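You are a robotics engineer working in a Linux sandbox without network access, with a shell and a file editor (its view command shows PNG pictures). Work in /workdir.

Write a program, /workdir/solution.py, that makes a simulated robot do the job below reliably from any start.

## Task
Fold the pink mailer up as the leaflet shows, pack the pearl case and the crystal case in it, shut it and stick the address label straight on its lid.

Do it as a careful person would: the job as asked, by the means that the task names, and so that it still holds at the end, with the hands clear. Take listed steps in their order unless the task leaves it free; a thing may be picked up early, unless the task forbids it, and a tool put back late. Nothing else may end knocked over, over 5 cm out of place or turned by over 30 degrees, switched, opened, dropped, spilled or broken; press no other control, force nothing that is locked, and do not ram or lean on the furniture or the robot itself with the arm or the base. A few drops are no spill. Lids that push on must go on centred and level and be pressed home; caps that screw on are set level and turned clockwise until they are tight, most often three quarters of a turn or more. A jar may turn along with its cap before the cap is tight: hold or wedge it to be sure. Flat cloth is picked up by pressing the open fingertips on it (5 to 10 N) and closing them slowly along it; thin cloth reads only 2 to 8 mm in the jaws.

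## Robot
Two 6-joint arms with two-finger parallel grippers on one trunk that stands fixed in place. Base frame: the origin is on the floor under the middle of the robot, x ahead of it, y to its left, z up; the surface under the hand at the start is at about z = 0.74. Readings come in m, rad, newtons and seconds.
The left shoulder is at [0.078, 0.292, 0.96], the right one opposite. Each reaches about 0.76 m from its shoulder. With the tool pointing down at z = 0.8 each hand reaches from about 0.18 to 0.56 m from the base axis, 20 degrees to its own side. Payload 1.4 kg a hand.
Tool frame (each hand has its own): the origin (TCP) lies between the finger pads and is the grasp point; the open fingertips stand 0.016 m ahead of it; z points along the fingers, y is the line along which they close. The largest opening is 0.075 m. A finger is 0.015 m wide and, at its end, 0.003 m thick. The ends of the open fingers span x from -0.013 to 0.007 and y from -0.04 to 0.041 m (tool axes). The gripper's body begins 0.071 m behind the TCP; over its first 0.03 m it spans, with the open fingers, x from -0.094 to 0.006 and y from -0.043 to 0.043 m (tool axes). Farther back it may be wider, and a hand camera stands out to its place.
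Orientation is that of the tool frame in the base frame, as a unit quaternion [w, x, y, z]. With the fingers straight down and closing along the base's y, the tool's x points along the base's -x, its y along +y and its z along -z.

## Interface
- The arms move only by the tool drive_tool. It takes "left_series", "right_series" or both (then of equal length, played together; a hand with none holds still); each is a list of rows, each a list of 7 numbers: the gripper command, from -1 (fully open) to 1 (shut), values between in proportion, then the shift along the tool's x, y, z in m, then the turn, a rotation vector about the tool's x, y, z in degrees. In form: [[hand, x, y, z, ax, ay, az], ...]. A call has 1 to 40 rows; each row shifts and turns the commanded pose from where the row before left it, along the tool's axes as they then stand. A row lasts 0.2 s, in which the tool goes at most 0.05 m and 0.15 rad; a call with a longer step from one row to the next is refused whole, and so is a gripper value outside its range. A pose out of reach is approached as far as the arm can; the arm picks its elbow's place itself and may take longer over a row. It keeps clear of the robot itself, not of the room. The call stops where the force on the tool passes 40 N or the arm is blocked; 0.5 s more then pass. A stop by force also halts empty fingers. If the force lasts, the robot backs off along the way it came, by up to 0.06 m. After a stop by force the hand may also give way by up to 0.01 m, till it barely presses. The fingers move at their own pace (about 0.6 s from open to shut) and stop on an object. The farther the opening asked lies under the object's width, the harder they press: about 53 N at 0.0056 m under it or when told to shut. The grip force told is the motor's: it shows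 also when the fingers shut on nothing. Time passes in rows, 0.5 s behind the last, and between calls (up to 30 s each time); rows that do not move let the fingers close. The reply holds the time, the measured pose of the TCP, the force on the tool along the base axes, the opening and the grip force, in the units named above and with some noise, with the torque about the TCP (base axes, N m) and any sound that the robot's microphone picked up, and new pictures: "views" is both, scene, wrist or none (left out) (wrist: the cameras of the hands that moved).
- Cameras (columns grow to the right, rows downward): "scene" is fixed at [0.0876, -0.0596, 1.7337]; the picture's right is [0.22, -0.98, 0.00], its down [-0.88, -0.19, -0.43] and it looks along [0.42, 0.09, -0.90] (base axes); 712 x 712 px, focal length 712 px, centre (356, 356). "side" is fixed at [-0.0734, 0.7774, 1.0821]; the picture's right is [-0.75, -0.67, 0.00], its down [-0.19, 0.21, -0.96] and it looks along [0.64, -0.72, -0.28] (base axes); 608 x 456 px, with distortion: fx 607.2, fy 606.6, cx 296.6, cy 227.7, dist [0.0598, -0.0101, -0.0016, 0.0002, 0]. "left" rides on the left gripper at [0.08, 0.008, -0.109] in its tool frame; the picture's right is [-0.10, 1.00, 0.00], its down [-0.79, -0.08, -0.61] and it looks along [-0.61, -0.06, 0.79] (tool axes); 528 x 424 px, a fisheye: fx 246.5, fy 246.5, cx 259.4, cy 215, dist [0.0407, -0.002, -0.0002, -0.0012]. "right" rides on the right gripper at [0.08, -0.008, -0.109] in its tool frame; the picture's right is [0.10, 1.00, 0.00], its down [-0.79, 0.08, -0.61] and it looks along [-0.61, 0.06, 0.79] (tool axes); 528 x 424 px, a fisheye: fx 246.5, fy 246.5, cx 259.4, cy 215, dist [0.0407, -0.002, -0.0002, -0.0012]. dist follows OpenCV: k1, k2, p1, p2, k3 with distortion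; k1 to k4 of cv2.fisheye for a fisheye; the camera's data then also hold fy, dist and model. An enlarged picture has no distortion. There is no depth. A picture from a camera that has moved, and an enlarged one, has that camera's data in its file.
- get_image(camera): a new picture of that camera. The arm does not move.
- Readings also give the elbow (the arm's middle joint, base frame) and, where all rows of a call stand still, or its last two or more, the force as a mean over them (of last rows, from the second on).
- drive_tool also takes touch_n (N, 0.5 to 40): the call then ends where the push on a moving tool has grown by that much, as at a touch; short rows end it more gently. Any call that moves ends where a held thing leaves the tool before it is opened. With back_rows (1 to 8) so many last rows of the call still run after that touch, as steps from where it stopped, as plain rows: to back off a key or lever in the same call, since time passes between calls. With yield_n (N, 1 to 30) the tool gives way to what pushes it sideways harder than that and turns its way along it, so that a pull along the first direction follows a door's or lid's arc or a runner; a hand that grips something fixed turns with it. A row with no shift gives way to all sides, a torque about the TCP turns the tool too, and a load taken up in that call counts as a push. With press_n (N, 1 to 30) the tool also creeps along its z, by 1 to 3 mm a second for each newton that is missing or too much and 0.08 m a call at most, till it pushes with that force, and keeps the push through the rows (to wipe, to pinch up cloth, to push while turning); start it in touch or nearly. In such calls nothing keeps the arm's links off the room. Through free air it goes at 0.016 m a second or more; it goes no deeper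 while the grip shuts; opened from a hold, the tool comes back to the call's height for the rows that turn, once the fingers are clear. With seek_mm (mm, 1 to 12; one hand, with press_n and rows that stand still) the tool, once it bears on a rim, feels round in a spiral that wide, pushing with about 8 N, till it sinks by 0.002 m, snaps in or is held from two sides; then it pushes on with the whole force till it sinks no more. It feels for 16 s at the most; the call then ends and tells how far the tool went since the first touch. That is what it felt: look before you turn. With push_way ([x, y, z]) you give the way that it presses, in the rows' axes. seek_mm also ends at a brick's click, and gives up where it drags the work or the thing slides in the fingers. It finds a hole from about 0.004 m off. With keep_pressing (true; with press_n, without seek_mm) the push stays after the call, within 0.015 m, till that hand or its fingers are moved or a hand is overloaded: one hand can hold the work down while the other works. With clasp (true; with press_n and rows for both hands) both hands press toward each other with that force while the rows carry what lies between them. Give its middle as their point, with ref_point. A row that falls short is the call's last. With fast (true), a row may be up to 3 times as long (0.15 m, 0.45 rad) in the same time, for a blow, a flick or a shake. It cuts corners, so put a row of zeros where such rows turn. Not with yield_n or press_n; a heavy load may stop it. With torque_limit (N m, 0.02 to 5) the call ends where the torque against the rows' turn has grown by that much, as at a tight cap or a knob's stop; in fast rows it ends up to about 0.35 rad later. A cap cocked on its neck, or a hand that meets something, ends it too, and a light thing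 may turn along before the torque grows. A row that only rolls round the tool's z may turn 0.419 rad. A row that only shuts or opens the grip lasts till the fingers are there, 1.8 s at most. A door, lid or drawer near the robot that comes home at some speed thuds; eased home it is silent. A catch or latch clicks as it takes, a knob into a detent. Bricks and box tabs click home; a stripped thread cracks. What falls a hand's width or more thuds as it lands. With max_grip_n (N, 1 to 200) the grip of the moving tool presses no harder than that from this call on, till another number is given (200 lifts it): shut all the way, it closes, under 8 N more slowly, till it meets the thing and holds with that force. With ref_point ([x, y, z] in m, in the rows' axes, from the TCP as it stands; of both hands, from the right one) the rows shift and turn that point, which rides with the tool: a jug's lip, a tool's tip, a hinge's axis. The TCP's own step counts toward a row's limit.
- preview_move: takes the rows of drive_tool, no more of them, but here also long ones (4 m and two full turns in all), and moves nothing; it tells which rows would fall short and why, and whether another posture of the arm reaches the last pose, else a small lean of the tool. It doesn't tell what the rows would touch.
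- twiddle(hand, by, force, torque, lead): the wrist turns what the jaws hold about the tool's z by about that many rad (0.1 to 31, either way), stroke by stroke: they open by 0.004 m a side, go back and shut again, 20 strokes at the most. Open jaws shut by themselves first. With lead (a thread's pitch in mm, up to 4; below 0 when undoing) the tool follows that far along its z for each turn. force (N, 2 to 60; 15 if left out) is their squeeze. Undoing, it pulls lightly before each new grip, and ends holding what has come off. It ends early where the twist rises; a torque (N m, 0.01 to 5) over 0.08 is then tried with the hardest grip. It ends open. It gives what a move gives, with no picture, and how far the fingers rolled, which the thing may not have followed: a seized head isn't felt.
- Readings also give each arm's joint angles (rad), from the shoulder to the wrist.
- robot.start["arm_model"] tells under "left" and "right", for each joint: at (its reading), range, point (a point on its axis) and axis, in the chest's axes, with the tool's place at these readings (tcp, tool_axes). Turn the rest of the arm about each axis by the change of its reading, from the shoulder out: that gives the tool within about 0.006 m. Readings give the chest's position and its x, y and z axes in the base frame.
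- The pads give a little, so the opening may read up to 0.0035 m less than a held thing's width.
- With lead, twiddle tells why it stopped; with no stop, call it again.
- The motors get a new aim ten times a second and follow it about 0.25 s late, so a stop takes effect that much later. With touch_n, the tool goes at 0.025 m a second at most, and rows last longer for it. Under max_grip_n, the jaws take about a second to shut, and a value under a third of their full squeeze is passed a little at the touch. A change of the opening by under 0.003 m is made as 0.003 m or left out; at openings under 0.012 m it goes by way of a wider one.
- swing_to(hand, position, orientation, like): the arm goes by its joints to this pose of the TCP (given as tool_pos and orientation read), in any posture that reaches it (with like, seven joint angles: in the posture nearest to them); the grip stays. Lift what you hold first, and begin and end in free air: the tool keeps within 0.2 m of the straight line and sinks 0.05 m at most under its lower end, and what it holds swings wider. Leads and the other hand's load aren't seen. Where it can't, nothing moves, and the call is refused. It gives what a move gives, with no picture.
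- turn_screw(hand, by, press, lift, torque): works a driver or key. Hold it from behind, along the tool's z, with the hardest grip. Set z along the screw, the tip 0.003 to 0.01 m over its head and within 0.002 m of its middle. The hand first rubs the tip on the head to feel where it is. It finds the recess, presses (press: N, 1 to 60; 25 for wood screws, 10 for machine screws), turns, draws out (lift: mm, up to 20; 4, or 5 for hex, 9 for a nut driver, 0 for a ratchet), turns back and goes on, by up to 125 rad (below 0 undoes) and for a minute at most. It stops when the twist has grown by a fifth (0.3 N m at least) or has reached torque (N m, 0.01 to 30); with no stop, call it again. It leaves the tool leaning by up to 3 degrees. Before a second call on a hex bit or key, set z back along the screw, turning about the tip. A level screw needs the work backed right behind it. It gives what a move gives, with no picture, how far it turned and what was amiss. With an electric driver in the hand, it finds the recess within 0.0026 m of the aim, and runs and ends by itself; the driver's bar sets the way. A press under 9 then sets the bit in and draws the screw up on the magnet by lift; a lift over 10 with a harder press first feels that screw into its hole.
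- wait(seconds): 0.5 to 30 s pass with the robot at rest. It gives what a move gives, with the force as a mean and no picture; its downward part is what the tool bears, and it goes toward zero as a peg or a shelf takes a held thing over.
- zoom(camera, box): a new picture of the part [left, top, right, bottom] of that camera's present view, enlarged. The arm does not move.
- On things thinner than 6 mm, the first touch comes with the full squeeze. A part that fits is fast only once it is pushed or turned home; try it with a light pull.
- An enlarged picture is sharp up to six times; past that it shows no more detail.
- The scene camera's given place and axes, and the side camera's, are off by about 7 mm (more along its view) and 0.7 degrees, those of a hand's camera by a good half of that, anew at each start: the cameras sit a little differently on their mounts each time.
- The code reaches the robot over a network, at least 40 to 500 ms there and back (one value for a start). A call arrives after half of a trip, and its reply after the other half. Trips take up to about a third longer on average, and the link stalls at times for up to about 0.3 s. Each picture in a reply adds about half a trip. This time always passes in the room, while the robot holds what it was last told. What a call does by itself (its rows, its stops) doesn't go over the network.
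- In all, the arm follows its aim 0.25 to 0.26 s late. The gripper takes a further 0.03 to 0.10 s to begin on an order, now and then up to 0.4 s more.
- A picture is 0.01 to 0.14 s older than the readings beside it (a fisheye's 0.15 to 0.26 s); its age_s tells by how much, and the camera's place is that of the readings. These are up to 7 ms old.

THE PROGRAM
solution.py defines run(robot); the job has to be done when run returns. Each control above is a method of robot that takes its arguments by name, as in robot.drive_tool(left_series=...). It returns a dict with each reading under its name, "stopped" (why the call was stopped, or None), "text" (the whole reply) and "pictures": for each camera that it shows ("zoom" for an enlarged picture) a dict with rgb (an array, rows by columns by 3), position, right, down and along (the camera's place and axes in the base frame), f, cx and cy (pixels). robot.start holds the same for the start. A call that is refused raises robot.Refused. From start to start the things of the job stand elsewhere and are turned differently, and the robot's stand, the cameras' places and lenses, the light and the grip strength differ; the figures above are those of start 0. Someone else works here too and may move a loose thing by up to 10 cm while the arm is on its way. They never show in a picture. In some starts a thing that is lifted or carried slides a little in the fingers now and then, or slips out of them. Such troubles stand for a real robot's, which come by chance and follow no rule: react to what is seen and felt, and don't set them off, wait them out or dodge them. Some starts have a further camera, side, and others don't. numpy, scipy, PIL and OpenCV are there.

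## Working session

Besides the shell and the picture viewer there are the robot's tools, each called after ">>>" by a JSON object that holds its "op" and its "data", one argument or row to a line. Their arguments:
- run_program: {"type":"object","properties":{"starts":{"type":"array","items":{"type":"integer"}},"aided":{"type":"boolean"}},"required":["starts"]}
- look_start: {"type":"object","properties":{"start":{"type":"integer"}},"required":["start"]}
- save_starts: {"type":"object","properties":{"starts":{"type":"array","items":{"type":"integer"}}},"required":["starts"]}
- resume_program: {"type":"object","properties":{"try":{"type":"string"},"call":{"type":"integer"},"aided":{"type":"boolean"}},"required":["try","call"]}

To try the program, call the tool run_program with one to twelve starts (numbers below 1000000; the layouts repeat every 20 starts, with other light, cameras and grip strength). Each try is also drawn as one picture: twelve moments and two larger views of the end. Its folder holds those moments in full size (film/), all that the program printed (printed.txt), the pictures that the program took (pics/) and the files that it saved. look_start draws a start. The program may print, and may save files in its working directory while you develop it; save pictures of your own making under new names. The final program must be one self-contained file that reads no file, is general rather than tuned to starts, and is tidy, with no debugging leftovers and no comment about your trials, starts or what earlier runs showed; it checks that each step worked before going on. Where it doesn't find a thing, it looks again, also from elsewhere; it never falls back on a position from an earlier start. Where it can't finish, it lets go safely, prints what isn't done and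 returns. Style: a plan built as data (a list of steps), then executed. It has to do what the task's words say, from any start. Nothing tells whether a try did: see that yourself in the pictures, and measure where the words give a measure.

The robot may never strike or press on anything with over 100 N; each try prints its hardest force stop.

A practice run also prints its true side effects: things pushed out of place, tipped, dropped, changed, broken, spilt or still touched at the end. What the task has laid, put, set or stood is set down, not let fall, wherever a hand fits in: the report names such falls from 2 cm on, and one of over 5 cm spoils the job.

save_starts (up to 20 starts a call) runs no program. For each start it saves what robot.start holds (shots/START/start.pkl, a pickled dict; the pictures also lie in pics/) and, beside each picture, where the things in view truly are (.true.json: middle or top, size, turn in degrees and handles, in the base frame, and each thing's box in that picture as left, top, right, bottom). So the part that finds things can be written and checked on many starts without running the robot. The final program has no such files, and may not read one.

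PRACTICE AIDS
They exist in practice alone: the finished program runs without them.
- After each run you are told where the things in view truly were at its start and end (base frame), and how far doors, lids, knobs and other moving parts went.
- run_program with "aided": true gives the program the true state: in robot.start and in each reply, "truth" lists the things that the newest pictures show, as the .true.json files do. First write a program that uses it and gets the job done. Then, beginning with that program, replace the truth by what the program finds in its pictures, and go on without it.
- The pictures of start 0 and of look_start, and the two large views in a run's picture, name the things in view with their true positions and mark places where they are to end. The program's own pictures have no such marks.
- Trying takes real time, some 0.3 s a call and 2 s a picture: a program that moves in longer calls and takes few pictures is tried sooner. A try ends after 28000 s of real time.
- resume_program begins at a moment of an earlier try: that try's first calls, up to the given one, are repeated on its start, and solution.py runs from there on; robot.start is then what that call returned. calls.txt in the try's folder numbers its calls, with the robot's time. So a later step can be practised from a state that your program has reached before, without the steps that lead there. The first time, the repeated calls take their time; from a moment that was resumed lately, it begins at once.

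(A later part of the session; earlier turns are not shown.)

>>> {"op": "run_program", "data": {
  "starts": [21,28,31,37,32,38],
  "aided": true
}}

```text
start 21: the program ran to its end; ended at 1549 s after 833 calls; force stops 1, the hardest at 40 N; side effects: none; picture: runs/080_start21/film.png
truly, at the start (base frame, m): pink mailer middle [0.361, -0.129, 0.741], turned -109.0 degrees; pearl case middle [0.492, 0.115, 0.748], turned -180.0 degrees; pink mailer inside top [0.365, -0.13, 0.742], turned -109.0 degrees; crystal case middle [0.619, 0.053, 0.748], turned -18.0 degrees; address label middle [0.53, -0.431, 0.815], turned -93.0 degrees; pink mailer left front ear middle [0.324, 0.002, 0.741], turned to -0.0 degrees (shut 90.0, open 0.0); pink mailer left inner wall middle [0.42, 0.04, 0.741], turned to 0.0 degrees (shut 90.0, open 0.0); pink mailer left wall top middle [0.41, 0.012, 0.741], turned to 0.0 degrees (shut 90.0, open 0.0); pink mailer left outer wall middle [0.4, -0.016, 0.741], turned to -0.0 degrees (shut 90.0, open 0.0); pink mailer front wall middle [0.286, -0.103, 0.741], turned to 0.0 degrees (shut 90.0, open 0.0); pink mailer right outer wall middle [0.322, -0.242, 0.741], turned to -0.0 degrees (shut 90.0, open 0.0); pink mailer right wall top middle [0.312, -0.27, 0.741], turned to 0.0 degrees (shut 90.0, open 0.0); pink mailer left back ear middle [0.471, -0.049, 0.741], turned to 0.0 degrees (shut 90.0, open 0.0); pink mailer right inner wall middle [0.302, -0.298, 0.741], turned to 0.0 degrees (shut 90.0, open 0.0); pink mailer right front ear middle [0.25, -0.209, 0.741], turned to -0.0 degrees (shut 90.0, open 0.0); pink mailer right back ear middle [0.398, -0.26, 0.741], turned to 0.0 degrees (shut 90.0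, open 0.0)
truly, at the end (base frame, m): pink mailer middle [0.325, 0.001, 0.741], turned -92.0 degrees; pink mailer inside top [0.329, 0.0, 0.742], turned -92.0 degrees; address label middle [0.325, -0.016, 0.795], turned -92.0 degrees; pink mailer left wall top middle [0.328, 0.09, 0.796], turned to 90.1 degrees (shut 90.0, open 0.0); pink mailer right wall top middle [0.322, -0.089, 0.796], turned to 83.0 degrees (shut 90.0, open 0.0); pink mailer left outer wall middle [0.328, 0.093, 0.769], turned to 89.5 degrees (shut 90.0, open 0.0); pink mailer left front ear middle [0.298, 0.091, 0.767], turned to 89.4 degrees (shut 90.0, open 0.0); pink mailer left lid wing middle [0.327, 0.083, 0.774], turned to 90.2 degrees (shut 90.0, open 0.0); pink mailer left inner wall middle [0.328, 0.087, 0.769], turned to 89.1 degrees (shut 90.0, open 0.0); pink mailer right outer wall middle [0.322, -0.092, 0.769], turned to 89.5 degrees (shut 90.0, open 0.0); pink mailer right inner wall middle [0.323, -0.086, 0.77], turned to 96.2 degrees (shut 90.0, open 0.0); pink mailer right lid wing middle [0.323, -0.081, 0.774], turned to 91.6 degrees (shut 90.0, open 0.0); pink mailer right front ear middle [0.293, -0.088, 0.767], turned to 89.5 degrees (shut 90.0, open 0.0); pink mailer lid middle [0.325, 0.001, 0.794], turned to 91.2 degrees (shut 90.0, open 0.0); label feeder middle [0.573, -0.433, 0.777], turned -93.0 degrees; pink mailer front wall middle [0.272, 0.002, 0.768], turned to 89.2 degrees (shut 90.0, open 0.0)
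truly, parts that move: pink mailer left front ear turns from 90 (shut) to 0 (open) degrees: -0 at the start, -23.1 to 160.9 on the way, 89.4 at the end; pink mailer left inner wall turns from 90 (shut) to 0 (open) degrees: 0 at the start, 0 to 139.1 on the way, 89.1 at the end; pink mailer left wall top turns from 90 (shut) to 0 (open) degrees: 0 at the start, -0.9 to 91.3 on the way, 90.1 at the end; pink mailer left outer wall turns from 90 (shut) to 0 (open) degrees: -0 at the start, -0.1 to 90.5 on the way, 89.5 at the end; pink mailer front wall turns from 90 (shut) to 0 (open) degrees: 0 at the start, 0 to 145.7 on the way, 89.2 at the end; pink mailer right outer wall turns from 90 (shut) to 0 (open) degrees: -0 at the start, -0.1 to 90.6 on the way, 89.5 at the end; pink mailer right wall top turns from 90 (shut) to 0 (open) degrees: 0 at the start, -0.9 to 85 on the way, 83 at the end; pink mailer left back ear turns from 90 (shut) to 0 (open) degrees: 0 at the start, 0 to 159.8 on the way, 90.1 at the end

start 28: the program ran to its end; ended at 1615 s after 718 calls; force stops 0; side effects: none; picture: runs/080_start28/film.png
truly, at the start (base frame, m): pink mailer middle [0.341, 0.09, 0.741], turned -108.0 degrees; pearl case middle [0.389, 0.361, 0.748], turned -78.0 degrees; pink mailer inside top [0.345, 0.089, 0.742], turned -108.0 degrees; crystal case middle [0.507, 0.306, 0.748], turned 82.0 degrees; address label middle [0.568, -0.261, 0.815], turned -61.0 degrees; pink mailer right wall top middle [0.295, -0.052, 0.741], turned to 0.0 degrees (shut 90.0, open 0.0); pink mailer right outer wall middle [0.304, -0.024, 0.741], turned to -0.0 degrees (shut 90.0, open 0.0); pink mailer right inner wall middle [0.285, -0.08, 0.741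], turned to 0.0 degrees (shut 90.0, open 0.0); pink mailer left inner wall middle [0.396, 0.26, 0.741], turned to 0.0 degrees (shut 90.0, open 0.0); pink mailer right front ear middle [0.232, 0.008, 0.741], turned to -0.0 degrees (shut 90.0, open 0.0); pink mailer left wall top middle [0.387, 0.232, 0.741], turned to 0.0 degrees (shut 90.0, open 0.0); pink mailer left front ear middle [0.301, 0.221, 0.741], turned to -0.0 degrees (shut 90.0, open 0.0); pink mailer left outer wall middle [0.378, 0.204, 0.741], turned to -0.0 degrees (shut 90.0, open 0.0); pink mailer right back ear middle [0.38, -0.04, 0.741], turned to 0.0 degrees (shut 90.0, open 0.0); pink mailer left back ear middle [0.45, 0.172, 0.741], turned to 0.0 degrees (shut 90.0, open 0.0); pink mailer front wall middle [0.266, 0.115, 0.741], turned to 0.0 degrees (shut 90.0, open 0.0)
truly, at the end (base frame, m): pink mailer middle [0.366, -0.015, 0.741], turned -93.0 degrees; pink mailer inside top [0.37, -0.015, 0.742], turned -93.0 degrees; address label middle [0.366, -0.034, 0.795], turned -92.0 degrees; pink mailer right wall top middle [0.361, -0.104, 0.796], turned to 81.7 degrees (shut 90.0, open 0.0); pink mailer left wall top middle [0.371, 0.075, 0.796], turned to 85.2 degrees (shut 90.0, open 0.0); pink mailer left front ear middle [0.341, 0.076, 0.767], turned to 89.8 degrees (shut 90.0, open 0.0); pink mailer right outer wall middle [0.361, -0.107, 0.769], turned to 89.5 degrees (shut 90.0, open 0.0); pink mailer left outer wall middle [0.371, 0.077, 0.769], turned to 89.5 degrees (shut 90.0, open 0.0); pink mailer right lid wing middle [0.361, -0.097, 0.774], turned to 89.7 degrees (shut 90.0, open 0.0); pink mailer right inner wall middle [0.361, -0.101, 0.77], turned to 97.4 degrees (shut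 90.0, open 0.0); pink mailer left lid wing middle [0.37, 0.067, 0.774], turned to 90.4 degrees (shut 90.0, open 0.0); pink mailer left inner wall middle [0.371, 0.071, 0.77], turned to 94.0 degrees (shut 90.0, open 0.0); pink mailer right front ear middle [0.331, -0.102, 0.767], turned to 89.5 degrees (shut 90.0, open 0.0); label feeder middle [0.606, -0.24, 0.777], turned -61.0 degrees; pink mailer lid middle [0.366, -0.015, 0.794], turned to 91.4 degrees (shut 90.0, open 0.0); pink mailer front wall middle [0.313, -0.012, 0.768], turned to 89.4 degrees (shut 90.0, open 0.0)
truly, parts that move: pink mailer right wall top turns from 90 (shut) to 0 (open) degrees: 0 at the start, -0.7 to 82.5 on the way, 81.7 at the end; pink mailer right outer wall turns from 90 (shut) to 0 (open) degrees: -0 at the start, -0.1 to 90.6 on the way, 89.5 at the end; pink mailer right inner wall turns from 90 (shut) to 0 (open) degrees: 0 at the start, -0.9 to 135.5 on the way, 97.4 at the end; pink mailer left inner wall turns from 90 (shut) to 0 (open) degrees: 0 at the start, -0.2 to 130.4 on the way, 94 at the end; pink mailer right front ear turns from 90 (shut) to 0 (open) degrees: -0 at the start, -12.4 to 162.7 on the way, 89.5 at the end; pink mailer left wall top turns from 90 (shut) to 0 (open) degrees: 0 at the start, -1.2 to 86.4 on the way, 85.2 at the end; pink mailer left front ear turns from 90 (shut) to 0 (open) degrees: -0 at the start, -12.4 to 159.9 on the way, 89.8 at the end; pink mailer left outer wall turns from 90 (shut) to 0 (open) degrees: -0 at the start, -0.1 to 90.6 on the way, 89.5 at the end

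start 31: the program ran to its end; ended at 489 s after 252 calls; force stops 0; side effects: none; picture: runs/080_start31/film.png
truly, at the start (base frame, m): pink mailer middle [0.295, 0.009, 0.741], turned -109.0 degrees; pearl case middle [0.511, 0.131, 0.748], turned 86.0 degrees; pink mailer inside top [0.299, 0.008, 0.742], turned -109.0 degrees; crystal case middle [0.341, 0.292, 0.748], turned -116.0 degrees; address label middle [0.339, -0.295, 0.815], turned -78.0 degrees; pink mailer left outer wall middle [0.334, 0.122, 0.741], turned to -0.0 degrees (shut 90.0, open 0.0); pink mailer left wall top middle [0.344, 0.151, 0.741], turned to 0.0 degrees (shut 90.0, open 0.0); pink mailer left front ear middle [0.258, 0.14, 0.741], turned to -0.0 degrees (shut 90.0, open 0.0); pink mailer left inner wall middle [0.353, 0.179, 0.741], turned to 0.0 degrees (shut 90.0, open 0.0); pink mailer left back ear middle [0.405, 0.09, 0.741], turned to 0.0 degrees (shut 90.0, open 0.0); pink mailer front wall middle [0.22, 0.035, 0.741], turned to 0.0 degrees (shut 90.0, open 0.0); pink mailer right outer wall middle [0.257, -0.104, 0.741], turned to -0.0 degrees (shut 90.0, open 0.0); pink mailer right wall top middle [0.247, -0.132, 0.741], turned to 0.0 degrees (shut 90.0, open 0.0); pink mailer right front ear middle [0.185, -0.072, 0.741], turned to -0.0 degrees (shut 90.0, open 0.0); pink mailer back wall middle [0.371, -0.016, 0.741], turned to -0.0 degrees (shut 90.0, open 0.0); pink mailer right inner wall middle [0.238, -0.16, 0.741], turned to 0.0 degrees (shut 90.0, open 0.0)
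truly, at the end (base frame, m): pink mailer middle [0.321, 0.057, 0.741], turned -89.0 degrees; pearl case middle [0.502, 0.325, 0.748], turned 0.0 degrees; pink mailer inside top [0.325, 0.057, 0.743], turned -89.0 degrees; crystal case middle [0.349, 0.398, 0.748], turned -159.0 degrees; address label middle [0.339, -0.295, 0.815], turned -78.0 degrees; pink mailer right lid wing middle [0.481, -0.044, 0.741], turned to 0.0 degrees (shut 90.0, open 0.0); pink mailer right back ear middle [0.4, -0.054, 0.744], turned to 7.1 degrees (shut 90.0, open 0.0); pink mailer lid middle [0.479, 0.059, 0.741], turned to 0.0 degrees (shut 90.0, open 0.0); pink mailer back wall middle [0.401, 0.058, 0.741], turned to -0.0 degrees (shut 90.0, open 0.0); pink mailer tuck flap middle [0.553, 0.059, 0.741], turned to 0.5 degrees (shut 90.0, open 0.0); pink mailer right outer wall middle [0.322, -0.063, 0.741], turned to 0.1 degrees (shut 90.0, open 0.0); pink mailer right wall top middle [0.323, -0.093, 0.741], turned to -0.8 degrees (shut 90.0, open 0.0); pink mailer right inner wall middle [0.323, -0.121, 0.75], turned to 19.1 degrees (shut 90.0, open 0.0); pink mailer left back ear middle [0.398, 0.146, 0.764], turned to 92.7 degrees (shut 90.0, open 0.0); pink mailer left inner wall middle [0.319, 0.234, 0.752], turned to 23.9 degrees (shut 90.0, open 0.0); pink mailer left lid wing middle [0.479, 0.161, 0.741], turned to 0.4 degrees (shut 90.0, open 0.0)
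truly, parts that move: pink mailer left outer wall turns from 90 (shut) to 0 (open) degrees: -0 at the start, -0.1 to 0.2 on the way, 0 at the end; pink mailer left wall top turns from 90 (shut) to 0 (open) degrees: 0 at the start, -1.2 to 2.6 on the way, 0.6 at the end; pink mailer left front ear turns from 90 (shut) to 0 (open) degrees: -0 at the start, -0 to 0.3 on the way, 0.2 at the end; pink mailer left inner wall turns from 90 (shut) to 0 (open) degrees: 0 at the start, -0.1 to 49.8 on the way, 23.9 at the end; pink mailer left back ear turns from 90 (shut) to 0 (open) degrees: 0 at the start, 0 to 156.6 on the way, 92.7 at the end; pink mailer front wall turns from 90 (shut) to 0 (open) degrees: 0 at the start, 0 to 0.2 on the way, 0.2 at the end; pink mailer right outer wall turns from 90 (shut) to 0 (open) degrees: -0 at the start, -0.2 to 0.2 on the way, 0.1 at the end; pink mailer right wall top turns from 90 (shut) to 0 (open) degrees: 0 at the start, -1.9 to 1.4 on the way, -0.8 at the end

start 37: the program ran to its end; ended at 2170 s after 952 calls; force stops 0; side effects: none; picture: runs/080_start37/film.png
truly, at the start (base frame, m): pink mailer middle [0.264, -0.122, 0.741], turned -91.0 degrees; pearl case middle [0.214, 0.246, 0.748], turned 99.0 degrees; pink mailer inside top [0.268, -0.122, 0.742], turned -91.0 degrees; crystal case middle [0.357, 0.294, 0.748], turned 142.0 degrees; address label middle [0.384, -0.335, 0.815], turned -86.0 degrees; pink mailer back wall middle [0.343, -0.123, 0.741], turned to -0.0 degrees (shut 90.0, open 0.0); pink mailer lid middle [0.421, -0.124, 0.741], turned to -0.0 degrees (shut 90.0, open 0.0); pink mailer right back ear middle [0.341, -0.235, 0.741], turned to 0.0 degrees (shut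 90.0, open 0.0); pink mailer right lid wing middle [0.422, -0.226, 0.741], turned to 0.0 degrees (shut 90.0, open 0.0); pink mailer right outer wall middle [0.263, -0.242, 0.741], turned to -0.0 degrees (shut 90.0, open 0.0); pink mailer left inner wall middle [0.266, 0.057, 0.741], turned to 0.0 degrees (shut 90.0, open 0.0); label feeder middle [0.426, -0.332, 0.777], turned -86.0 degrees; pink mailer tuck flap middle [0.496, -0.124, 0.741], turned to -0.0 degrees (shut 90.0, open 0.0); pink mailer right wall top middle [0.262, -0.272, 0.741], turned to 0.0 degrees (shut 90.0, open 0.0); pink mailer left wall top middle [0.265, 0.027, 0.741], turned to 0.0 degrees (shut 90.0, open 0.0); pink mailer left back ear middle [0.343, -0.011, 0.741], turned to 0.0 degrees (shut 90.0, open 0.0)
truly, at the end (base frame, m): pink mailer middle [0.323, 0.001, 0.741], turned -92.0 degrees; pink mailer inside top [0.327, 0.001, 0.742], turned -92.0 degrees; address label middle [0.321, -0.02, 0.795], turned -92.0 degrees; label feeder middle [0.426, -0.332, 0.777], turned -86.0 degrees; pink mailer left wall top middle [0.326, 0.09, 0.796], turned to 93.5 degrees (shut 90.0, open 0.0); pink mailer right wall top middle [0.32, -0.088, 0.796], turned to 82.7 degrees (shut 90.0, open 0.0); pink mailer left outer wall middle [0.326, 0.093, 0.769], turned to 89.5 degrees (shut 90.0, open 0.0); pink mailer left front ear middle [0.296, 0.091, 0.767], turned to 89.5 degrees (shut 90.0, open 0.0); pink mailer left lid wing middle [0.325, 0.082, 0.774], turned to 92.2 degrees (shut 90.0, open 0.0); pink mailer left inner wall middle [0.326, 0.087, 0.769], turned to 85.7 degrees (shut 90.0, open 0.0); pink mailer right outer wall middle [0.32, -0.091, 0.769], turned to 89.5 degrees (shut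 90.0, open 0.0); pink mailer right inner wall middle [0.321, -0.085, 0.77], turned to 96.5 degrees (shut 90.0, open 0.0); pink mailer right lid wing middle [0.321, -0.081, 0.774], turned to 90.9 degrees (shut 90.0, open 0.0); pink mailer right front ear middle [0.291, -0.087, 0.767], turned to 89.5 degrees (shut 90.0, open 0.0); pink mailer lid middle [0.323, 0.001, 0.794], turned to 91.2 degrees (shut 90.0, open 0.0); pink mailer back wall middle [0.375, -0.001, 0.769], turned to 91.3 degrees (shut 90.0, open 0.0)
truly, parts that move: pink mailer back wall turns from 90 (shut) to 0 (open) degrees: -0 at the start, -0.2 to 91.4 on the way, 91.3 at the end; pink mailer lid turns from 90 (shut) to 0 (open) degrees: -0 at the start, -23.9 to 91.5 on the way, 91.2 at the end; pink mailer right back ear turns from 90 (shut) to 0 (open) degrees: 0 at the start, 0 to 155 on the way, 89.5 at the end; pink mailer right lid wing turns from 90 (shut) to 0 (open) degrees: 0 at the start, -0.4 to 153.5 on the way, 90.9 at the end; pink mailer right outer wall turns from 90 (shut) to 0 (open) degrees: -0 at the start, -0.2 to 90.5 on the way, 89.5 at the end; pink mailer left inner wall turns from 90 (shut) to 0 (open) degrees: 0 at the start, -0.1 to 114.3 on the way, 85.7 at the end; pink mailer tuck flap turns from 90 (shut) to 0 (open) degrees: -0 at the start, -0 to 123 on the way, 88.4 at the end; pink mailer right wall top turns from 90 (shut) to 0 (open) degrees: 0 at the start, -1.4 to 84.9 on the way, 82.7 at the end

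start 32: the program ran to its end; ended at 1734 s after 742 calls; force stops 0; side effects: none; picture: runs/080_start32/film.png
truly, at the start (base frame, m): pink mailer middle [0.276, -0.058, 0.741], turned -56.0 degrees; pearl case middle [0.292, 0.278, 0.748], turned 12.0 degrees; pink mailer inside top [0.279, -0.055, 0.742], turned -56.0 degrees; crystal case middle [0.473, 0.263, 0.748], turned -92.0 degrees; address label middle [0.37, -0.357, 0.815], turned -61.0 degrees; pink mailer right outer wall middle [0.343, -0.156, 0.741], turned to -0.0 degrees (shut 90.0, open 0.0); pink mailer right wall top middle [0.36, -0.181, 0.741], turned to 0.0 degrees (shut 90.0, open 0.0); pink mailer right front ear middle [0.274, -0.194, 0.741], turned to -0.0 degrees (shut 90.0, open 0.0); pink mailer right back ear middle [0.403, -0.106, 0.741], turned to 0.0 degrees (shut 90.0, open 0.0); pink mailer right inner wall middle [0.376, -0.206, 0.741], turned to 0.0 degrees (shut 90.0, open 0.0); pink mailer front wall middle [0.21, -0.102, 0.741], turned to 0.0 degrees (shut 90.0, open 0.0); pink mailer back wall middle [0.341, -0.013, 0.741], turned to -0.0 degrees (shut 90.0, open 0.0); pink mailer left lid wing middle [0.349, 0.116, 0.741], turned to 0.0 degrees (shut 90.0, open 0.0); pink mailer left back ear middle [0.277, 0.079, 0.741], turned to 0.0 degrees (shut 90.0, open 0.0); pink mailer right lid wing middle [0.464, -0.053, 0.741], turned to 0.0 degrees (shut 90.0, open 0.0); pink mailer lid middle [0.406, 0.031, 0.741], turned to -0.0 degrees (shut 90.0, open 0.0)
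truly, at the end (base frame, m): pink mailer middle [0.406, -0.006, 0.741], turned -124.0 degrees; pearl case middle [0.277, 0.4, 0.748], turned 80.0 degrees; pink mailer inside top [0.41, -0.008, 0.742], turned -124.0 degrees; crystal case middle [0.502, 0.374, 0.748], turned 180.0 degrees; address label middle [0.37, -0.357, 0.815], turned -61.0 degrees; pink mailer right lid wing middle [0.453, -0.16, 0.82], turned to 0.1 degrees (shut 90.0, open 0.0); label feeder middle [0.408, -0.336, 0.777], turned -61.0 degrees; pink mailer right back ear middle [0.398, -0.114, 0.775], turned to 75.5 degrees (shut 90.0, open 0.0); pink mailer tuck flap middle [0.551, -0.102, 0.875], turned to 0.2 degrees (shut 90.0, open 0.0); pink mailer right inner wall middle [0.308, -0.154, 0.751], turned to 19.0 degrees (shut 90.0, open 0.0); pink mailer lid middle [0.509, -0.074, 0.819], turned to 0.1 degrees (shut 90.0, open 0.0); pink mailer right wall top middle [0.324, -0.13, 0.742], turned to 0.2 degrees (shut 90.0, open 0.0); pink mailer left front ear middle [0.429, 0.089, 0.77], turned to 84.5 degrees (shut 90.0, open 0.0); pink mailer left inner wall middle [0.462, 0.078, 0.798], turned to 63.4 degrees (shut 90.0, open 0.0); pink mailer right outer wall middle [0.34, -0.105, 0.741], turned to 0.5 degrees (shut 90.0, open 0.0); pink mailer left wall top middle [0.476, 0.099, 0.786], turned to 45.7 degrees (shut 90.0, open 0.0)
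truly, parts that move: pink mailer right outer wall turns from 90 (shut) to 0 (open) degrees: -0 at the start, -0.1 to 1.6 on the way, 0.5 at the end; pink mailer right wall top turns from 90 (shut) to 0 (open) degrees: 0 at the start, -1.6 to 2.7 on the way, 0.2 at the end; pink mailer right front ear turns from 90 (shut) to 0 (open) degrees: -0 at the start, -24.2 to 162.9 on the way, 96.1 at the end; pink mailer right back ear turns from 90 (shut) to 0 (open) degrees: 0 at the start, 0 to 157.6 on the way, 75.5 at the end; pink mailer right inner wall turns from 90 (shut) to 0 (open) degrees: 0 at the start, 0 to 44.1 on the way, 19 at the end; pink mailer front wall turns from 90 (shut) to 0 (open) degrees: 0 at the start, 0 to 146.1 on the way, 80.4 at the end; pink mailer back wall turns from 90 (shut) to 0 (open) degrees: -0 at the start, -0.1 to 91.1 on the way, 47.7 at the end; pink mailer left lid wing turns from 90 (shut) to 0 (open) degrees: 0 at the start, -0.8 to 0.4 on the way, -0.8 at the end

start 38: the program ran to its end; ended at 1988 s after 1010 calls; force stops 0; side effects: none; picture: runs/080_start38/film.png
truly, at the start (base frame, m): pink mailer middle [0.31, -0.054, 0.741], turned -102.0 degrees; pearl case middle [0.466, 0.116, 0.748], turned -131.0 degrees; pink mailer inside top [0.314, -0.055, 0.742], turned -102.0 degrees; crystal case middle [0.332, 0.282, 0.748], turned 11.0 degrees; address label middle [0.497, -0.24, 0.815], turned -108.0 degrees; pink mailer left inner wall middle [0.347, 0.121, 0.741], turned to 0.0 degrees (shut 90.0, open 0.0); pink mailer left wall top middle [0.341, 0.092, 0.741], turned to 0.0 degrees (shut 90.0, open 0.0); pink mailer left outer wall middle [0.335, 0.062, 0.741], turned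 to -0.0 degrees (shut 90.0, open 0.0); pink mailer left front ear middle [0.257, 0.071, 0.741], turned to -0.0 degrees (shut 90.0, open 0.0); pink mailer right outer wall middle [0.285, -0.171, 0.741], turned to -0.0 degrees (shut 90.0, open 0.0); pink mailer right back ear middle [0.363, -0.18, 0.741], turned to 0.0 degrees (shut 90.0, open 0.0); pink mailer right wall top middle [0.279, -0.201, 0.741], turned to 0.0 degrees (shut 90.0, open 0.0); pink mailer left back ear middle [0.41, 0.039, 0.741], turned to 0.0 degrees (shut 90.0, open 0.0); pink mailer back wall middle [0.388, -0.071, 0.741], turned to -0.0 degrees (shut 90.0, open 0.0); pink mailer right front ear middle [0.211, -0.148, 0.741], turned to -0.0 degrees (shut 90.0, open 0.0); pink mailer right inner wall middle [0.273, -0.23, 0.741], turned to 0.0 degrees (shut 90.0, open 0.0)
truly, at the end (base frame, m): pink mailer middle [0.416, 0.223, 0.741], turned -53.0 degrees; pearl case middle [0.41, 0.251, 0.75], turned -145.0 degrees; pink mailer inside top [0.419, 0.226, 0.742], turned -53.0 degrees; crystal case middle [0.455, 0.208, 0.75], turned 35.0 degrees; address label middle [0.495, -0.248, 0.816], turned -109.0 degrees; pink mailer left lid wing middle [0.402, 0.316, 0.851], turned to 90.1 degrees (shut 90.0, open 0.0); pink mailer left wall top middle [0.362, 0.295, 0.796], turned to 87.9 degrees (shut 90.0, open 0.0); pink mailer tuck flap middle [0.46, 0.257, 0.909], turned to 65.3 degrees (shut 90.0, open 0.0); pink mailer left outer wall middle [0.36, 0.297, 0.769], turned to 89.5 degrees (shut 90.0, open 0.0); pink mailer left inner wall middle [0.364, 0.292, 0.769], turned to 91.4 degrees (shut 90.0, open 0.0); pink mailer left front ear middle [0.338, 0.277, 0.767], turned to 89.4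 degrees (shut 90.0, open 0.0); pink mailer lid middle [0.467, 0.262, 0.845], turned to -12.5 degrees (shut 90.0, open 0.0); pink mailer front wall middle [0.374, 0.192, 0.768], turned to 89.6 degrees (shut 90.0, open 0.0); pink mailer back wall middle [0.458, 0.255, 0.769], turned to 89.8 degrees (shut 90.0, open 0.0); label feeder middle [0.537, -0.253, 0.777], turned -108.0 degrees; pink mailer right lid wing middle [0.5, 0.185, 0.851], turned to 92.0 degrees (shut 90.0, open 0.0)
truly, parts that move: pink mailer left inner wall turns from 90 (shut) to 0 (open) degrees: 0 at the start, -0.2 to 135.8 on the way, 91.4 at the end; pink mailer left wall top turns from 90 (shut) to 0 (open) degrees: 0 at the start, -1 to 89.3 on the way, 87.9 at the end; pink mailer left outer wall turns from 90 (shut) to 0 (open) degrees: -0 at the start, -0.1 to 90.6 on the way, 89.5 at the end; pink mailer left front ear turns from 90 (shut) to 0 (open) degrees: -0 at the start, -13.5 to 161.1 on the way, 89.4 at the end; pink mailer right outer wall turns from 90 (shut) to 0 (open) degrees: -0 at the start, -0.1 to 90.5 on the way, 89.5 at the end; pink mailer right back ear turns from 90 (shut) to 0 (open) degrees: 0 at the start, 0 to 156.6 on the way, 89.5 at the end; pink mailer right wall top turns from 90 (shut) to 0 (open) degrees: 0 at the start, -1.1 to 84.3 on the way, 81.8 at the end; pink mailer left back ear turns from 90 (shut) to 0 (open) degrees: 0 at the start, 0 to 159.2 on the way, 89.4 at the end
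```

```bash
cd /workdir/dev && ./sm 080
```

```text
080_start21 #2 d d T[107:left inner 12] #3 d T[153:right inner 1] T[174:right inner 4] #4 Sp d d #8 Sc gL[316:-1.6,0.7,0.0 q0.54] d T[363:front 5] T[384:front 7] #13 clickclick #14 clickclick #20 ![715:row 10 (right hand): force on tool passed its limit at 40 N ] T[715:a hand was stopped: stopped in row 10 (right hand): force on] #21 {pinch Pinch(hand='right', side=1, tilt=35, roll=0)} d {note left on feeder 0.0} #22 {in label 17,1,0.1 e-1,-0,0.5 q0.94} #23 {in label 17,1,0.1 e-1,-0,0.5 q0.95} d L[820:d-35,0,-1 q0.76] {in label 17,1,0.3 e0,-0,0.6 q0.90} {END OK} [833 calls]
080_start28 #2 T[88:left inner 4] #3 d T[137:right inner 1] T[156:right inner 5] dddd #8 T[298:front 10] #13 clickclick #14 clickclick #15 ![497:row 5 (left hand): held thing left tool; commanded pose is n] T[497:a hand was stopped: stopped in row 5 (left hand): held thing] #21 {pinch Pinch(hand='right', side=1, tilt=35, roll=0)} gR[671:5.8,-1.5,0.0 q0.86] {note left on feeder 0.0} #22 L[701:d-1,-0,-0 q0.68] {in label 19,1,1.0 e-1,1,-0.3 q0.90} #23 {in label 19,1,1.0 e-1,1,-0.2 q0.89} {in label 19,1,1.0 e-1,0,-0.3 q0.89} {END OK} [718 calls]
080_start31 #2 T[88:left inner 4] gL[94:-1.3,0.3,0.0 q0.50] #3 Sp d #4 gL[159:-0.4,1.2,0.0 q0.49] T[174:left back ear 6] #5 Sc d gL[215:0.4,0.2,0.0 q0.39] #7 d T[252:a pose lies out of right arm's reach] T[252:a pose lies out of right arm's reach] T[252:a pose lies out of right arm's reach] T[252:a pose lies out of right arm's reach] T[252:a pose lies out of right arm's reach] {GIVEN UP} [252 calls]
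080_start32 #2 d T[95:left inner 3] T[116:left inner 5] dd #8 d T[240:a pose lies out of right arm's reach] d #9 Sp Sc d d #11 gL[411:-4.7,-0.4,0.0 q0.79] #13 T[522:left wall has not clicked home] T[575:left wall has not clicked home] T[628:left wall has not clicked home] gL[637:-4.7,-1.1,0.0 q0.62] T[683:left wall has not clicked home] gL[692:-5.2,-1.7,0.0 q0.59] T[739:left wall has not clicked home] {GIVEN UP} [739 calls]
080_start37 #2 d T[97:left inner 6] T[116:left inner 8] ddd #8 d T[277:front 2] T[298:front 10] #9 F ![324:"left hand out of reach, approached as far as arm can: row 1] T[324:a pose lies out of left arm's reach] F F Sp d Sc d d d d d #13 clickclick #14 clickclick #15 T[701:crystal case is not in fingers] #21 {pinch Pinch(hand='right', side=1, tilt=35, roll=0)} d L[891:d32,-2,-1 q0.74] {note left on feeder 0.0} #22 {in label 20,-1,-0.9 e-2,0,-0.7 q0.89} #23 {in label 20,-1,-0.9 e-2,0,-0.6 q0.89} d L[939:d-39,0,-1 q0.78] {in label 19,-1,-1.0 e-1,0,-0.4 q0.89} {END OK} [952 calls]
080_start38 #2 d T[101:left inner 1] T[122:left inner 1] T[143:left inner 3] #3 Sp d T[215:right inner 6] dddd #8 d T[371:front 7] T[390:front 11] #9 Sc d d #13 clickclick #14 clickclick #18 gR[740:-0.8,4.6,0.0 q0.77] #19 gR[763:-3.2,4.6,0.0 q0.72] #20 T[807:lid -9] T[840:lid -9] T[873:lid -9] T[903:lid -9] #21 {pinch Pinch(hand='right', side=1, tilt=35, roll=0)} ![948:row 1 (right hand): held thing left tool; commanded pose is ] {note left on feeder 0.03} #22 gR[957:-0.1,0.5,0.0 q0.24] T[957:mailer is not where it was] L[963:d-10,55,11 q0.66] d L[973:d37,43,-10 q0.69] gR[975:3.6,-2.3,0.0 q0.21] T[975:mailer is not where it was] L[981:d71,41,-38 q0.27] L[986:d9,46,13 q0.68] gR[989:3.5,-2.4,0.0 q0.22] T[989:mailer is not where it was] L[995:d-4,50,12 q0.64] gR[997:4.1,-0.4,0.0 q0.22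] T[997:mailer is not where it was] L[1003:d-9,43,11 q0.69] gR[1005:3.3,-1.5,0.0 q0.22] T[1005:mailer is not where it was] {GIVEN UP} [1009 calls]
```

```bash
cd /workdir/dev && cat fl.py; python3 fl.py 080; W=190 ./seg 080_start38 85 165
```

```text
import glob,re,sys
for f in sorted(sum([glob.glob('../runs/'+a+'*/log.txt') for a in sys.argv[1:]],[])):
    step=None; out=[]
    for l in open(f):
        m=re.search(r'=== step (\d+) (.*) cpu',l)
        if m:
            step=m[2]; key={'loosen the left':'li','loosen the right':'ri','lift the left':'lbe','lift the right':'rbe','lift the front':'f'}.get(' '.join(step.split()[:3])); mx=0
            if key: out.append('|'+key)
        elif step and key:
            m=re.search(r' '+key+r'=(\d+)',l)
            if m and '    .' in l: mx=max(mx,int(m[1]))
            if m and '  look' in l and mx: out.append(f'{mx}>{m[1]}'); mx=0
            if 'TROUBLE' in l and 'stands' not in l: out.append('T('+l.split('TROUBLE')[1].strip()[:24]+')')
    print(f[8:19],' '.join(out))
080_start21 |li 13>12 57>29 |ri 3>4 48>22 |lbe 7>7 |rbe 9>9 |f 5>5 7>7 15>14
080_start28 |li 2>4 46>23 |ri 3>5 48>25 |lbe 38>11 |rbe 12>12 |f 10>10 43>18
080_start31 |li 4>4 49>24 |ri 45>17 |lbe 36>6 |rbe 7>7
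080_start32 |li 3>3 5>5 42>22 |ri 43>17 |lbe 11>9 |rbe 10>10 |f T(a pose lies out of the r) 12>12
080_start37 |li 5>6 7>8 42>16 |ri 43>21 |lbe 12>9 |rbe 12>12 |f 2>2 11>10 44>16
080_start38 |li 2>3 48>24 |ri 4>6 47>24 |lbe 9>7 |rbe 12>12 |f 7>7 12>11 47>19
[86] gL -0.5,-0.2,0.0 q0.89
[90] . l L -173,0,6 e -0,0,1 F -0.5,-0.4,-0.3 g69  | box -0,1,1 0 t0 
[91] . l L -175,-4,-3 e -2,-4,-4 F -0.7,3.5,21.4 g69  | box -0,1,1 0 t0 
[92] . l L -174,-3,-2 e -1,-3,-3 F -1.8,3.6,20.1 g64  | box -2,0,1 0 t0 
[93] . l L -160,-1,12 e 3,-1,-10 F 0.4,1.4,5.7 g30  | box -2,1,1 0 t0 
[95] . l L -167,-2,7 e 4,-2,-6 F 3.5,1.5,6.7 g30  | box -2,1,1 0 t0 
[96] . l L -178,-0,76 e -3,-0,2 F 0.4,-0.0,-1.4 g72  | box 0,2,1 0 t0 
[101] look 299,-33,-102 d0,-1,0 e-1,0,-0.0 q0.91 li=1
[101] TROUBLE the left inner stands at 1 degrees
[105] look 299,-33,-102 d-0,-0,0 e-1,-0,-0.0 q0.91 li=1
[107] gL 0.7,-0.4,0.0 q0.89
[111] . l L -172,1,7 e 1,1,1 F 0.2,-1.1,-0.4 g69  | box -0,1,1 0 t0 
[112] . l L -174,-4,-2 e -1,-4,-3 F 0.5,3.8,19.7 g69  | box -0,0,1 0 t0 
[113] . l L -174,-5,-2 e -1,-5,-4 F -1.7,3.4,20.1 g64  | box -1,1,1 0 t0 
[114] . l L -160,-2,11 e 3,-2,-10 F 1.8,2.6,7.3 g30  | box -1,1,1 0 t0 
[116] . l L -167,-2,7 e 4,-2,-5 F 3.0,0.7,3.1 g30  | box -1,1,1 0 t0 
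[117] . l L -177,0,75 e -2,0,1 F -0.1,1.3,-0.4 g72  | box 3,2,1 1 t0 
[122] look 299,-36,-102 d0,-3,0 e-1,0,-0.6 q0.90 li=1
[122] TROUBLE the left inner stands at 1 degrees
[126] look 299,-36,-102 d-0,0,-0 e-1,0,-0.6 q0.90 li=1
[128] gL 0.2,-0.5,0.0 q0.90
[132] . l L -173,-0,5 e 0,-0,0 F -0.0,-0.8,0.8 g69  | box -0,1,1 1 t0 
[133] . l L -174,-3,-3 e -2,-3,-4 F 0.7,1.9,21.9 g69  | box -0,1,1 1 t0 
[134] . l L -174,-4,-3 e -1,-4,-4 F 0.5,2.9,21.3 g65  | box -2,1,1 1 t0 
[135] . l L -162,-0,12 e 2,-0,-10 F -2.2,-2.0,4.6 g32  | box -1,1,1 1 t0 li=2
[137] . l L -167,-1,7 e 4,-1,-6 F 3.6,1.2,8.9 g31  | box -2,1,1 1 t0 
[138] . l L -178,0,74 e -2,0,-1 F 0.3,0.3,0.4 g74  | box 1,1,1 1 t0 
[143] look 299,-37,-101 d-0,-1,0 e-1,0,-0.3 q0.90 li=3
[143] TROUBLE the left inner stands at 3 degrees
[147] look 299,-37,-101 d-0,0,-0 e-1,0,-0.3 q0.90 li=3
[149] gL 0.6,-0.2,0.0 q0.89
[153] . l L -173,-1,4 e -1,-1,-1 F 0.2,0.5,-1.2 g69  | box 0,1,1 0 t0 
[154] . l L -175,-4,-3 e -2,-4,-4 F 1.7,2.0,21.4 g69  | box 0,1,1 0 t0 
[155] . l L -175,-4,-2 e -2,-4,-4 F 0.2,2.4,19.4 g65  | box -3,0,1 0 t0 
[156] . l L -169,-3,18 e -5,-3,-3 F -1.8,-0.3,11.3 g48  | box 0,1,1 0 t0 li=48 lt=3
[158] . l L -177,-3,10 e -6,-3,-3 F 0.5,1.1,11.5 g48  | box 0,1,1 0 t0 li=32
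[159] . l L -179,-1,72 e -3,-1,-2 F 0.5,0.6,-0.9 g73  | box 2,1,1 0 t0 li=24
[164] look 299,-39,-101 d-0,-2,0 e-1,0,0.0 q0.90 li=24
[164] === step 3 loosen the right inner wall cpu 17
[164] room [   0.299   -0.039 -100.971] -> [  0.3   0.  -90. ] rating 10
```

```bash
cd /workdir/dev && python3 fl.py 06 07 | grep '|' | cut -c1-200; ls snaps/*; diff <(sed -n '/^def flip/,/^def sweep/p' snaps/b/m_moves.py) <(sed -n '/^def flip/,/^def sweep/p' m_moves.py)
```

```text
062_start15 |li 53>22 |ri 52>18 |lbe 37>11 |rbe 6>6 44>19 |f 11>9
062_start3/ |li |ri 52>20 |lbe
064_start1/ |li 53>21 |ri 52>16 |lbe 36>12 |rbe 5>6 38>15 |f 4>5 34>12
064_start15 |li 53>21 |ri 53>23 |lbe 4>4 41>15 |rbe 36>10 |f 5>5 8>8
067_start20 |li 53>20 |ri 52>19 |lbe 37>8 |rbe 36>11 |f 7>8 40>18
067_start23 |li 52>26 |ri 53>21 |lbe 5>4 39>15 |rbe 37>11 |f 4>4 35>15
067_start25 |li 54>25 |ri 53>26 |lbe 36>14 |rbe 36>12 |f 34>14
067_start26 |li 52>24 |ri 52>25 |lbe 5>5 44>19 |rbe 36>14 |f 9>9
067_start27 |li T(the pearl case is not in) 53>23 |ri 53>24 |lbe 6>5 45>18 |rbe 36>14 |f
067_start29 |li 53>24 |ri 52>25 |lbe T(a hand was stopped: stop) 8>0 44>17 |rbe 8>8 |f 9>9
073_start21 |li 8>10 62>31 |ri 8>9 63>32 |lbe 46>22 |rbe 37>10 |f 15>15
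073_start28 |li 54>26 |ri 6>8 59>32 |lbe 14>14 |rbe 37>15 |f 4>5 39>17
073_start31 |li 54>27 |ri 54>26 |lbe 16>14 |rbe 12>12 |f 2>2 9>9 45>19
073_start33 |li 54>23 |ri 53>26 |lbe T(a hand was stopped: stop) 12>0 T(a hand was stopped: stop) 29>0 45>18 |rbe 40>10 |f 16>17
073_start36 |li 55>26 |ri 53>25 |lbe 42>22 |rbe 42>22 |f 15>15
073_start37 |li 52>26 |ri 53>26 |lbe 39>14 |rbe 37>17 |f 3>3 14>14
077_start21 |li 4>5 47>16 |ri 6>7 50>22 |lbe 10>10 |rbe 11>11 |f 8>9 14>13
077_start28 |li 4>3 49>25 |ri 6>8 51>26 |lbe 6>7 |rbe 7>9 |f 8>9 14>13
077_start31 |li 6>7 48>23 |ri 44>17 |lbe 10>9 |rbe 14>13
077_start32 |li T(a pose lies out of the r) T(a pose lies out of the r) T(a pose lies out of the r) T(a pose lies out of the r) T(a pose lies out of the r)
077_start37 |li 6>8 50>24 |ri 45>18 |lbe 10>7 |rbe 7>6 42>14 |f 6>7 14>11
077_start38 |li 3>3 49>25 |ri 45>23 |lbe 7>5 42>12 |rbe T(a pose lies out of the r) 9>9
snaps/a:
a_core.py
b_rig.py
c_flat.py
d_cal.py
e_card.py
f_see.py
g_room.py
m_moves.py
n_cases.py
p_job.py
t_bm.py
t_fd.py
t_tr.py
t_v.py
x_exp.py
x_truth.py
y_dev.py

snaps/b:
a_core.py
b_rig.py
c_flat.py
d_cal.py
e_card.py
f_see.py
g_room.py
m_moves.py
n_cases.py
p_job.py
t_bm.py
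t_fd.py
t_tr.py
t_v.py
x_exp.py
x_truth.py
y_dev.py

snaps/c:
a_core.py
b_rig.py
c_flat.py
d_cal.py
e_card.py
f_see.py
g_room.py
m_moves.py
n_cases.py
p_job.py
t_bm.py
t_fd.py
t_tr.py
t_v.py
x_cal2.py
x_exp.py
x_f1.py
x_flip.py
x_lk2.py
x_lock.py
x_truth.py
y_dev.py
4c4
<     inset, press, squeezed = 3, 12, 0.03
---
>     press, squeezed = 16, 0.03
9,10c9,10
<     def heel(beyond, height, force=NONE, rows=1):
<         return aim(hinge + out * (length + beyond) + (height - 1.6) * UP, axes(-4), length + inset, out, force, rows)
---
>     def heel(height, force=0, rows=1):
>         return aim(hinge + out * (length + 2.5) + (height - 1.6) * UP, axes(-2), length + 16.5, out, rows=rows)._replace(push=push(-force * UP))
12,28c12,25
<     def toe(angle, gap, force, height=0, rows=1):
<         return aim(hinge - out * inset + height * UP, axes(angle), gap, -out, -force * UP, rows)
< 
<     def gap():
<         return length + min(if_small(job.rig.gap(hand) * 1000 - length, 9), inset)
< 
<     last = toe(most + 2, length, 0)
<     yield spare(hand, last._replace(tip=last.tip - 0.01 * out))
<     yield approach(hand, heel(3, 60))
<     yield go(hand, heel(3, 4), rest=2, settle=True)
<     yield go(hand, heel(3, 0, -2 * UP), heel(-2, 0, -2 * UP - 1.5 * out, 7), rest=1)
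<     hinge = hinge + out * if_small((job.fingertip(hand) - heel(0, 0).tip) @ out * 1000, 12)
<     yield go(hand, toe(-1.5, length + inset, press)._replace(push=push(-press * UP)), rest=1)
<     yield go(hand, Aim(gap=squeezed), rest=4, max_grip_n=11)
<     span = gap()
<     yield go(hand, *[toe(a, span - inset * (1 - np.cos(np.radians(a))) - a / 30, press)._replace(gap=squeezed)
<                      for a in np.linspace(2, most, most // 3)], rest=1)
---
>     def toe(angle, force, opened=0, height=0, rows=1):
>         span = inset * np.cos(np.radians(angle)) + np.sqrt(length ** 2 - (inset * np.sin(np.radians(angle))) ** 2) - angle / 30
>         one = aim(spot + height * UP, axes(angle), span + opened, -out, -force * UP, rows)
>         return one if opened else one._replace(gap=squeezed)
> 
>     inset, spot = 10, hinge - 14 * out
>     yield spare(hand, toe(most + 2, 0, 1))
>     yield approach(hand, heel(60))
>     yield go(hand, heel(4), rest=2, settle=True)
>     yield go(hand, heel(0, rows=2), heel(0, press), rest=1)
>     yield go(hand, Aim(gap=squeezed), rest=6, max_grip_n=9)
>     inset += if_small(1000 * job.rig.gap(hand) - length - inset, 18)
>     spot = hinge + out * (if_small((1000 * job.fingertip(hand) - hinge) @ out - (length - inset) / 2, 9) - inset)
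>     yield go(hand, *[toe(a, np.interp(a, [12, 28], [press, 12])) for a in (-1.5, 0, *np.linspace(2, most, most // 3))], rest=1)
30,32c27,28
<     span = gap()
<     yield go(hand, toe(most / 2, span, 0.6 * press)._replace(gap=squeezed), swing=0.08)
<     yield leave(hand, toe(most / 2, span + 12, 0, 3, 3), toe(most / 2, span + 12, 0, 60), max_grip_n=200)
---
>     yield go(hand, toe(most / 2, 0.6 * press), swing=0.08)
>     yield leave(hand, toe(most / 2, 0, 10, 3, 3), toe(most / 2, 0, 10, 60), max_grip_n=200)
35c31
< def sweep(job, hand, name, along, body, lean, last, pin_at, pin_axes, force):
---
> def sweep(job, hand, name, along, body, lean, gap, last, pin_at, pin_axes, force):
```

```bash
cd /workdir/runs && ls 073_start21 | head -50 | tr '\n' ' '; ls -d 07*; for r in 073_start21 067_start20; do sed -n '/^def flip/,/^def sweep/p' $r/solution.py 2>/dev/null; done
```

```text
calls.txt ck_01.pkl ck_02.pkl ck_03.pkl ck_04.pkl ck_05.pkl ck_06.pkl ck_07.pkl ck_08.pkl ck_09.pkl ck_10.pkl ck_11.pkl ck_12.pkl ck_13.pkl film film.png log.txt looks.pkl pics printed.txt solution.py 070_start20
071_start27
072_start27
073_start21
073_start28
073_start31
073_start33
073_start36
073_start37
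074_start28
075_start28
076_start21
076_start28
076_start33
076_start36
077_start21
077_start28
077_start31
077_start32
077_start37
077_start38
078_start37
079_start37
def flip(job, hand, name, along, body, most):
    """Lift a flat flap: one fingertip bears on the card inside the crease, the other on the flap's edge, and the hand rolls."""
    hinge, out, length = crease(name, along)
    press, squeezed = 16, 0.03

    def axes(angle):
        return turn(np.cross(out, UP), angle) @ pointing(body)

    def heel(height, force=0, rows=1):
        return aim(hinge + out * (length + 2.5) + (height - 1.6) * UP, axes(-2), length + 16.5, out, rows=rows)._replace(push=push(-force * UP))

    def toe(angle, force, opened=0, height=0, rows=1):
        span = inset * np.cos(np.radians(angle)) + np.sqrt(length ** 2 - (inset * np.sin(np.radians(angle))) ** 2) - angle / 30
        one = aim(spot + height * UP, axes(angle), span + opened, -out, -force * UP, rows)
        return one if opened else one._replace(gap=squeezed)

    inset, spot = 10, hinge - 14 * out
    yield spare(hand, toe(most + 2, 0, 1))
    yield approach(hand, heel(60))
    yield go(hand, heel(4), rest=2, settle=True)
    yield go(hand, heel(0, rows=2), heel(0, press), rest=1)
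    yield go(hand, Aim(gap=squeezed), rest=6, max_grip_n=7)
    inset += if_small(1000 * job.rig.gap(hand) - length - inset, 18)
    spot = hinge + out * (if_small((1000 * job.fingertip(hand) - hinge) @ out - (length - inset) / 2, 9) - inset)
    yield go(hand, *[toe(a, press) for a in (-1.5, 0, *np.linspace(2, most, most // 3))], rest=1)
    yield hold(5)
    yield go(hand, toe(most / 2, 0.6 * press), swing=0.08)
    yield leave(hand, toe(most / 2, 0, 10, 3, 3), toe(most / 2, 0, 10, 60), max_grip_n=200)


def sweep(job, hand, name, along, body, lean, gap, last, pin_at, pin_axes, force):
def flip(job, hand, name, along, body, most):
    """Lift a flat flap: one fingertip bears on the card inside the crease, the other on the flap's edge, and the hand rolls."""
    hinge, out, length = crease(name, along)
    inset, press, squeezed = 3, 12, 0.03

    def axes(angle):
        return turn(np.cross(out, UP), angle) @ pointing(body)

    def heel(beyond, height, force=NONE, rows=1):
        return aim(hinge + out * (length + beyond) + (height - 1.6) * UP, axes(-4), length + inset, out, force, rows)

    def toe(angle, gap, force, height=0, rows=1):
        return aim(hinge - out * inset + height * UP, axes(angle), gap, -out, -force * UP, rows)

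    def gap():
        return length + min(if_small(job.rig.gap(hand) * 1000 - length, 9), inset)

    last = toe(most + 2, length, 0)
    yield spare(hand, last._replace(tip=last.tip - 0.01 * out))
    yield approach(hand, heel(3, 60))
    yield go(hand, heel(3, 4), rest=2, settle=True)
    yield go(hand, heel(3, 0, -2 * UP), heel(-2, 0, -2 * UP - 1.5 * out, 7), rest=1)
    hinge = hinge + out * if_small((job.fingertip(hand) - heel(0, 0).tip) @ out * 1000, 12)
    yield go(hand, toe(-1.5, length + inset, press)._replace(push=push(-press * UP)), rest=1)
    yield go(hand, Aim(gap=squeezed), rest=4, max_grip_n=11)
    span = gap()
    yield go(hand, *[toe(a, span - inset * (1 - np.cos(np.radians(a))) - a / 30, press)._replace(gap=squeezed)
                     for a in np.linspace(2, most, most // 3)], rest=1)
    yield hold(5)
    span = gap()
    yield go(hand, toe(most / 2, span, 0.6 * press)._replace(gap=squeezed), swing=0.08)
    yield leave(hand, toe(most / 2, span + 12, 0, 3, 3), toe(most / 2, span + 12, 0, 60), max_grip_n=200)


def sweep(job, hand, name, along, body, lean, last, pin_at, pin_axes, force):
```

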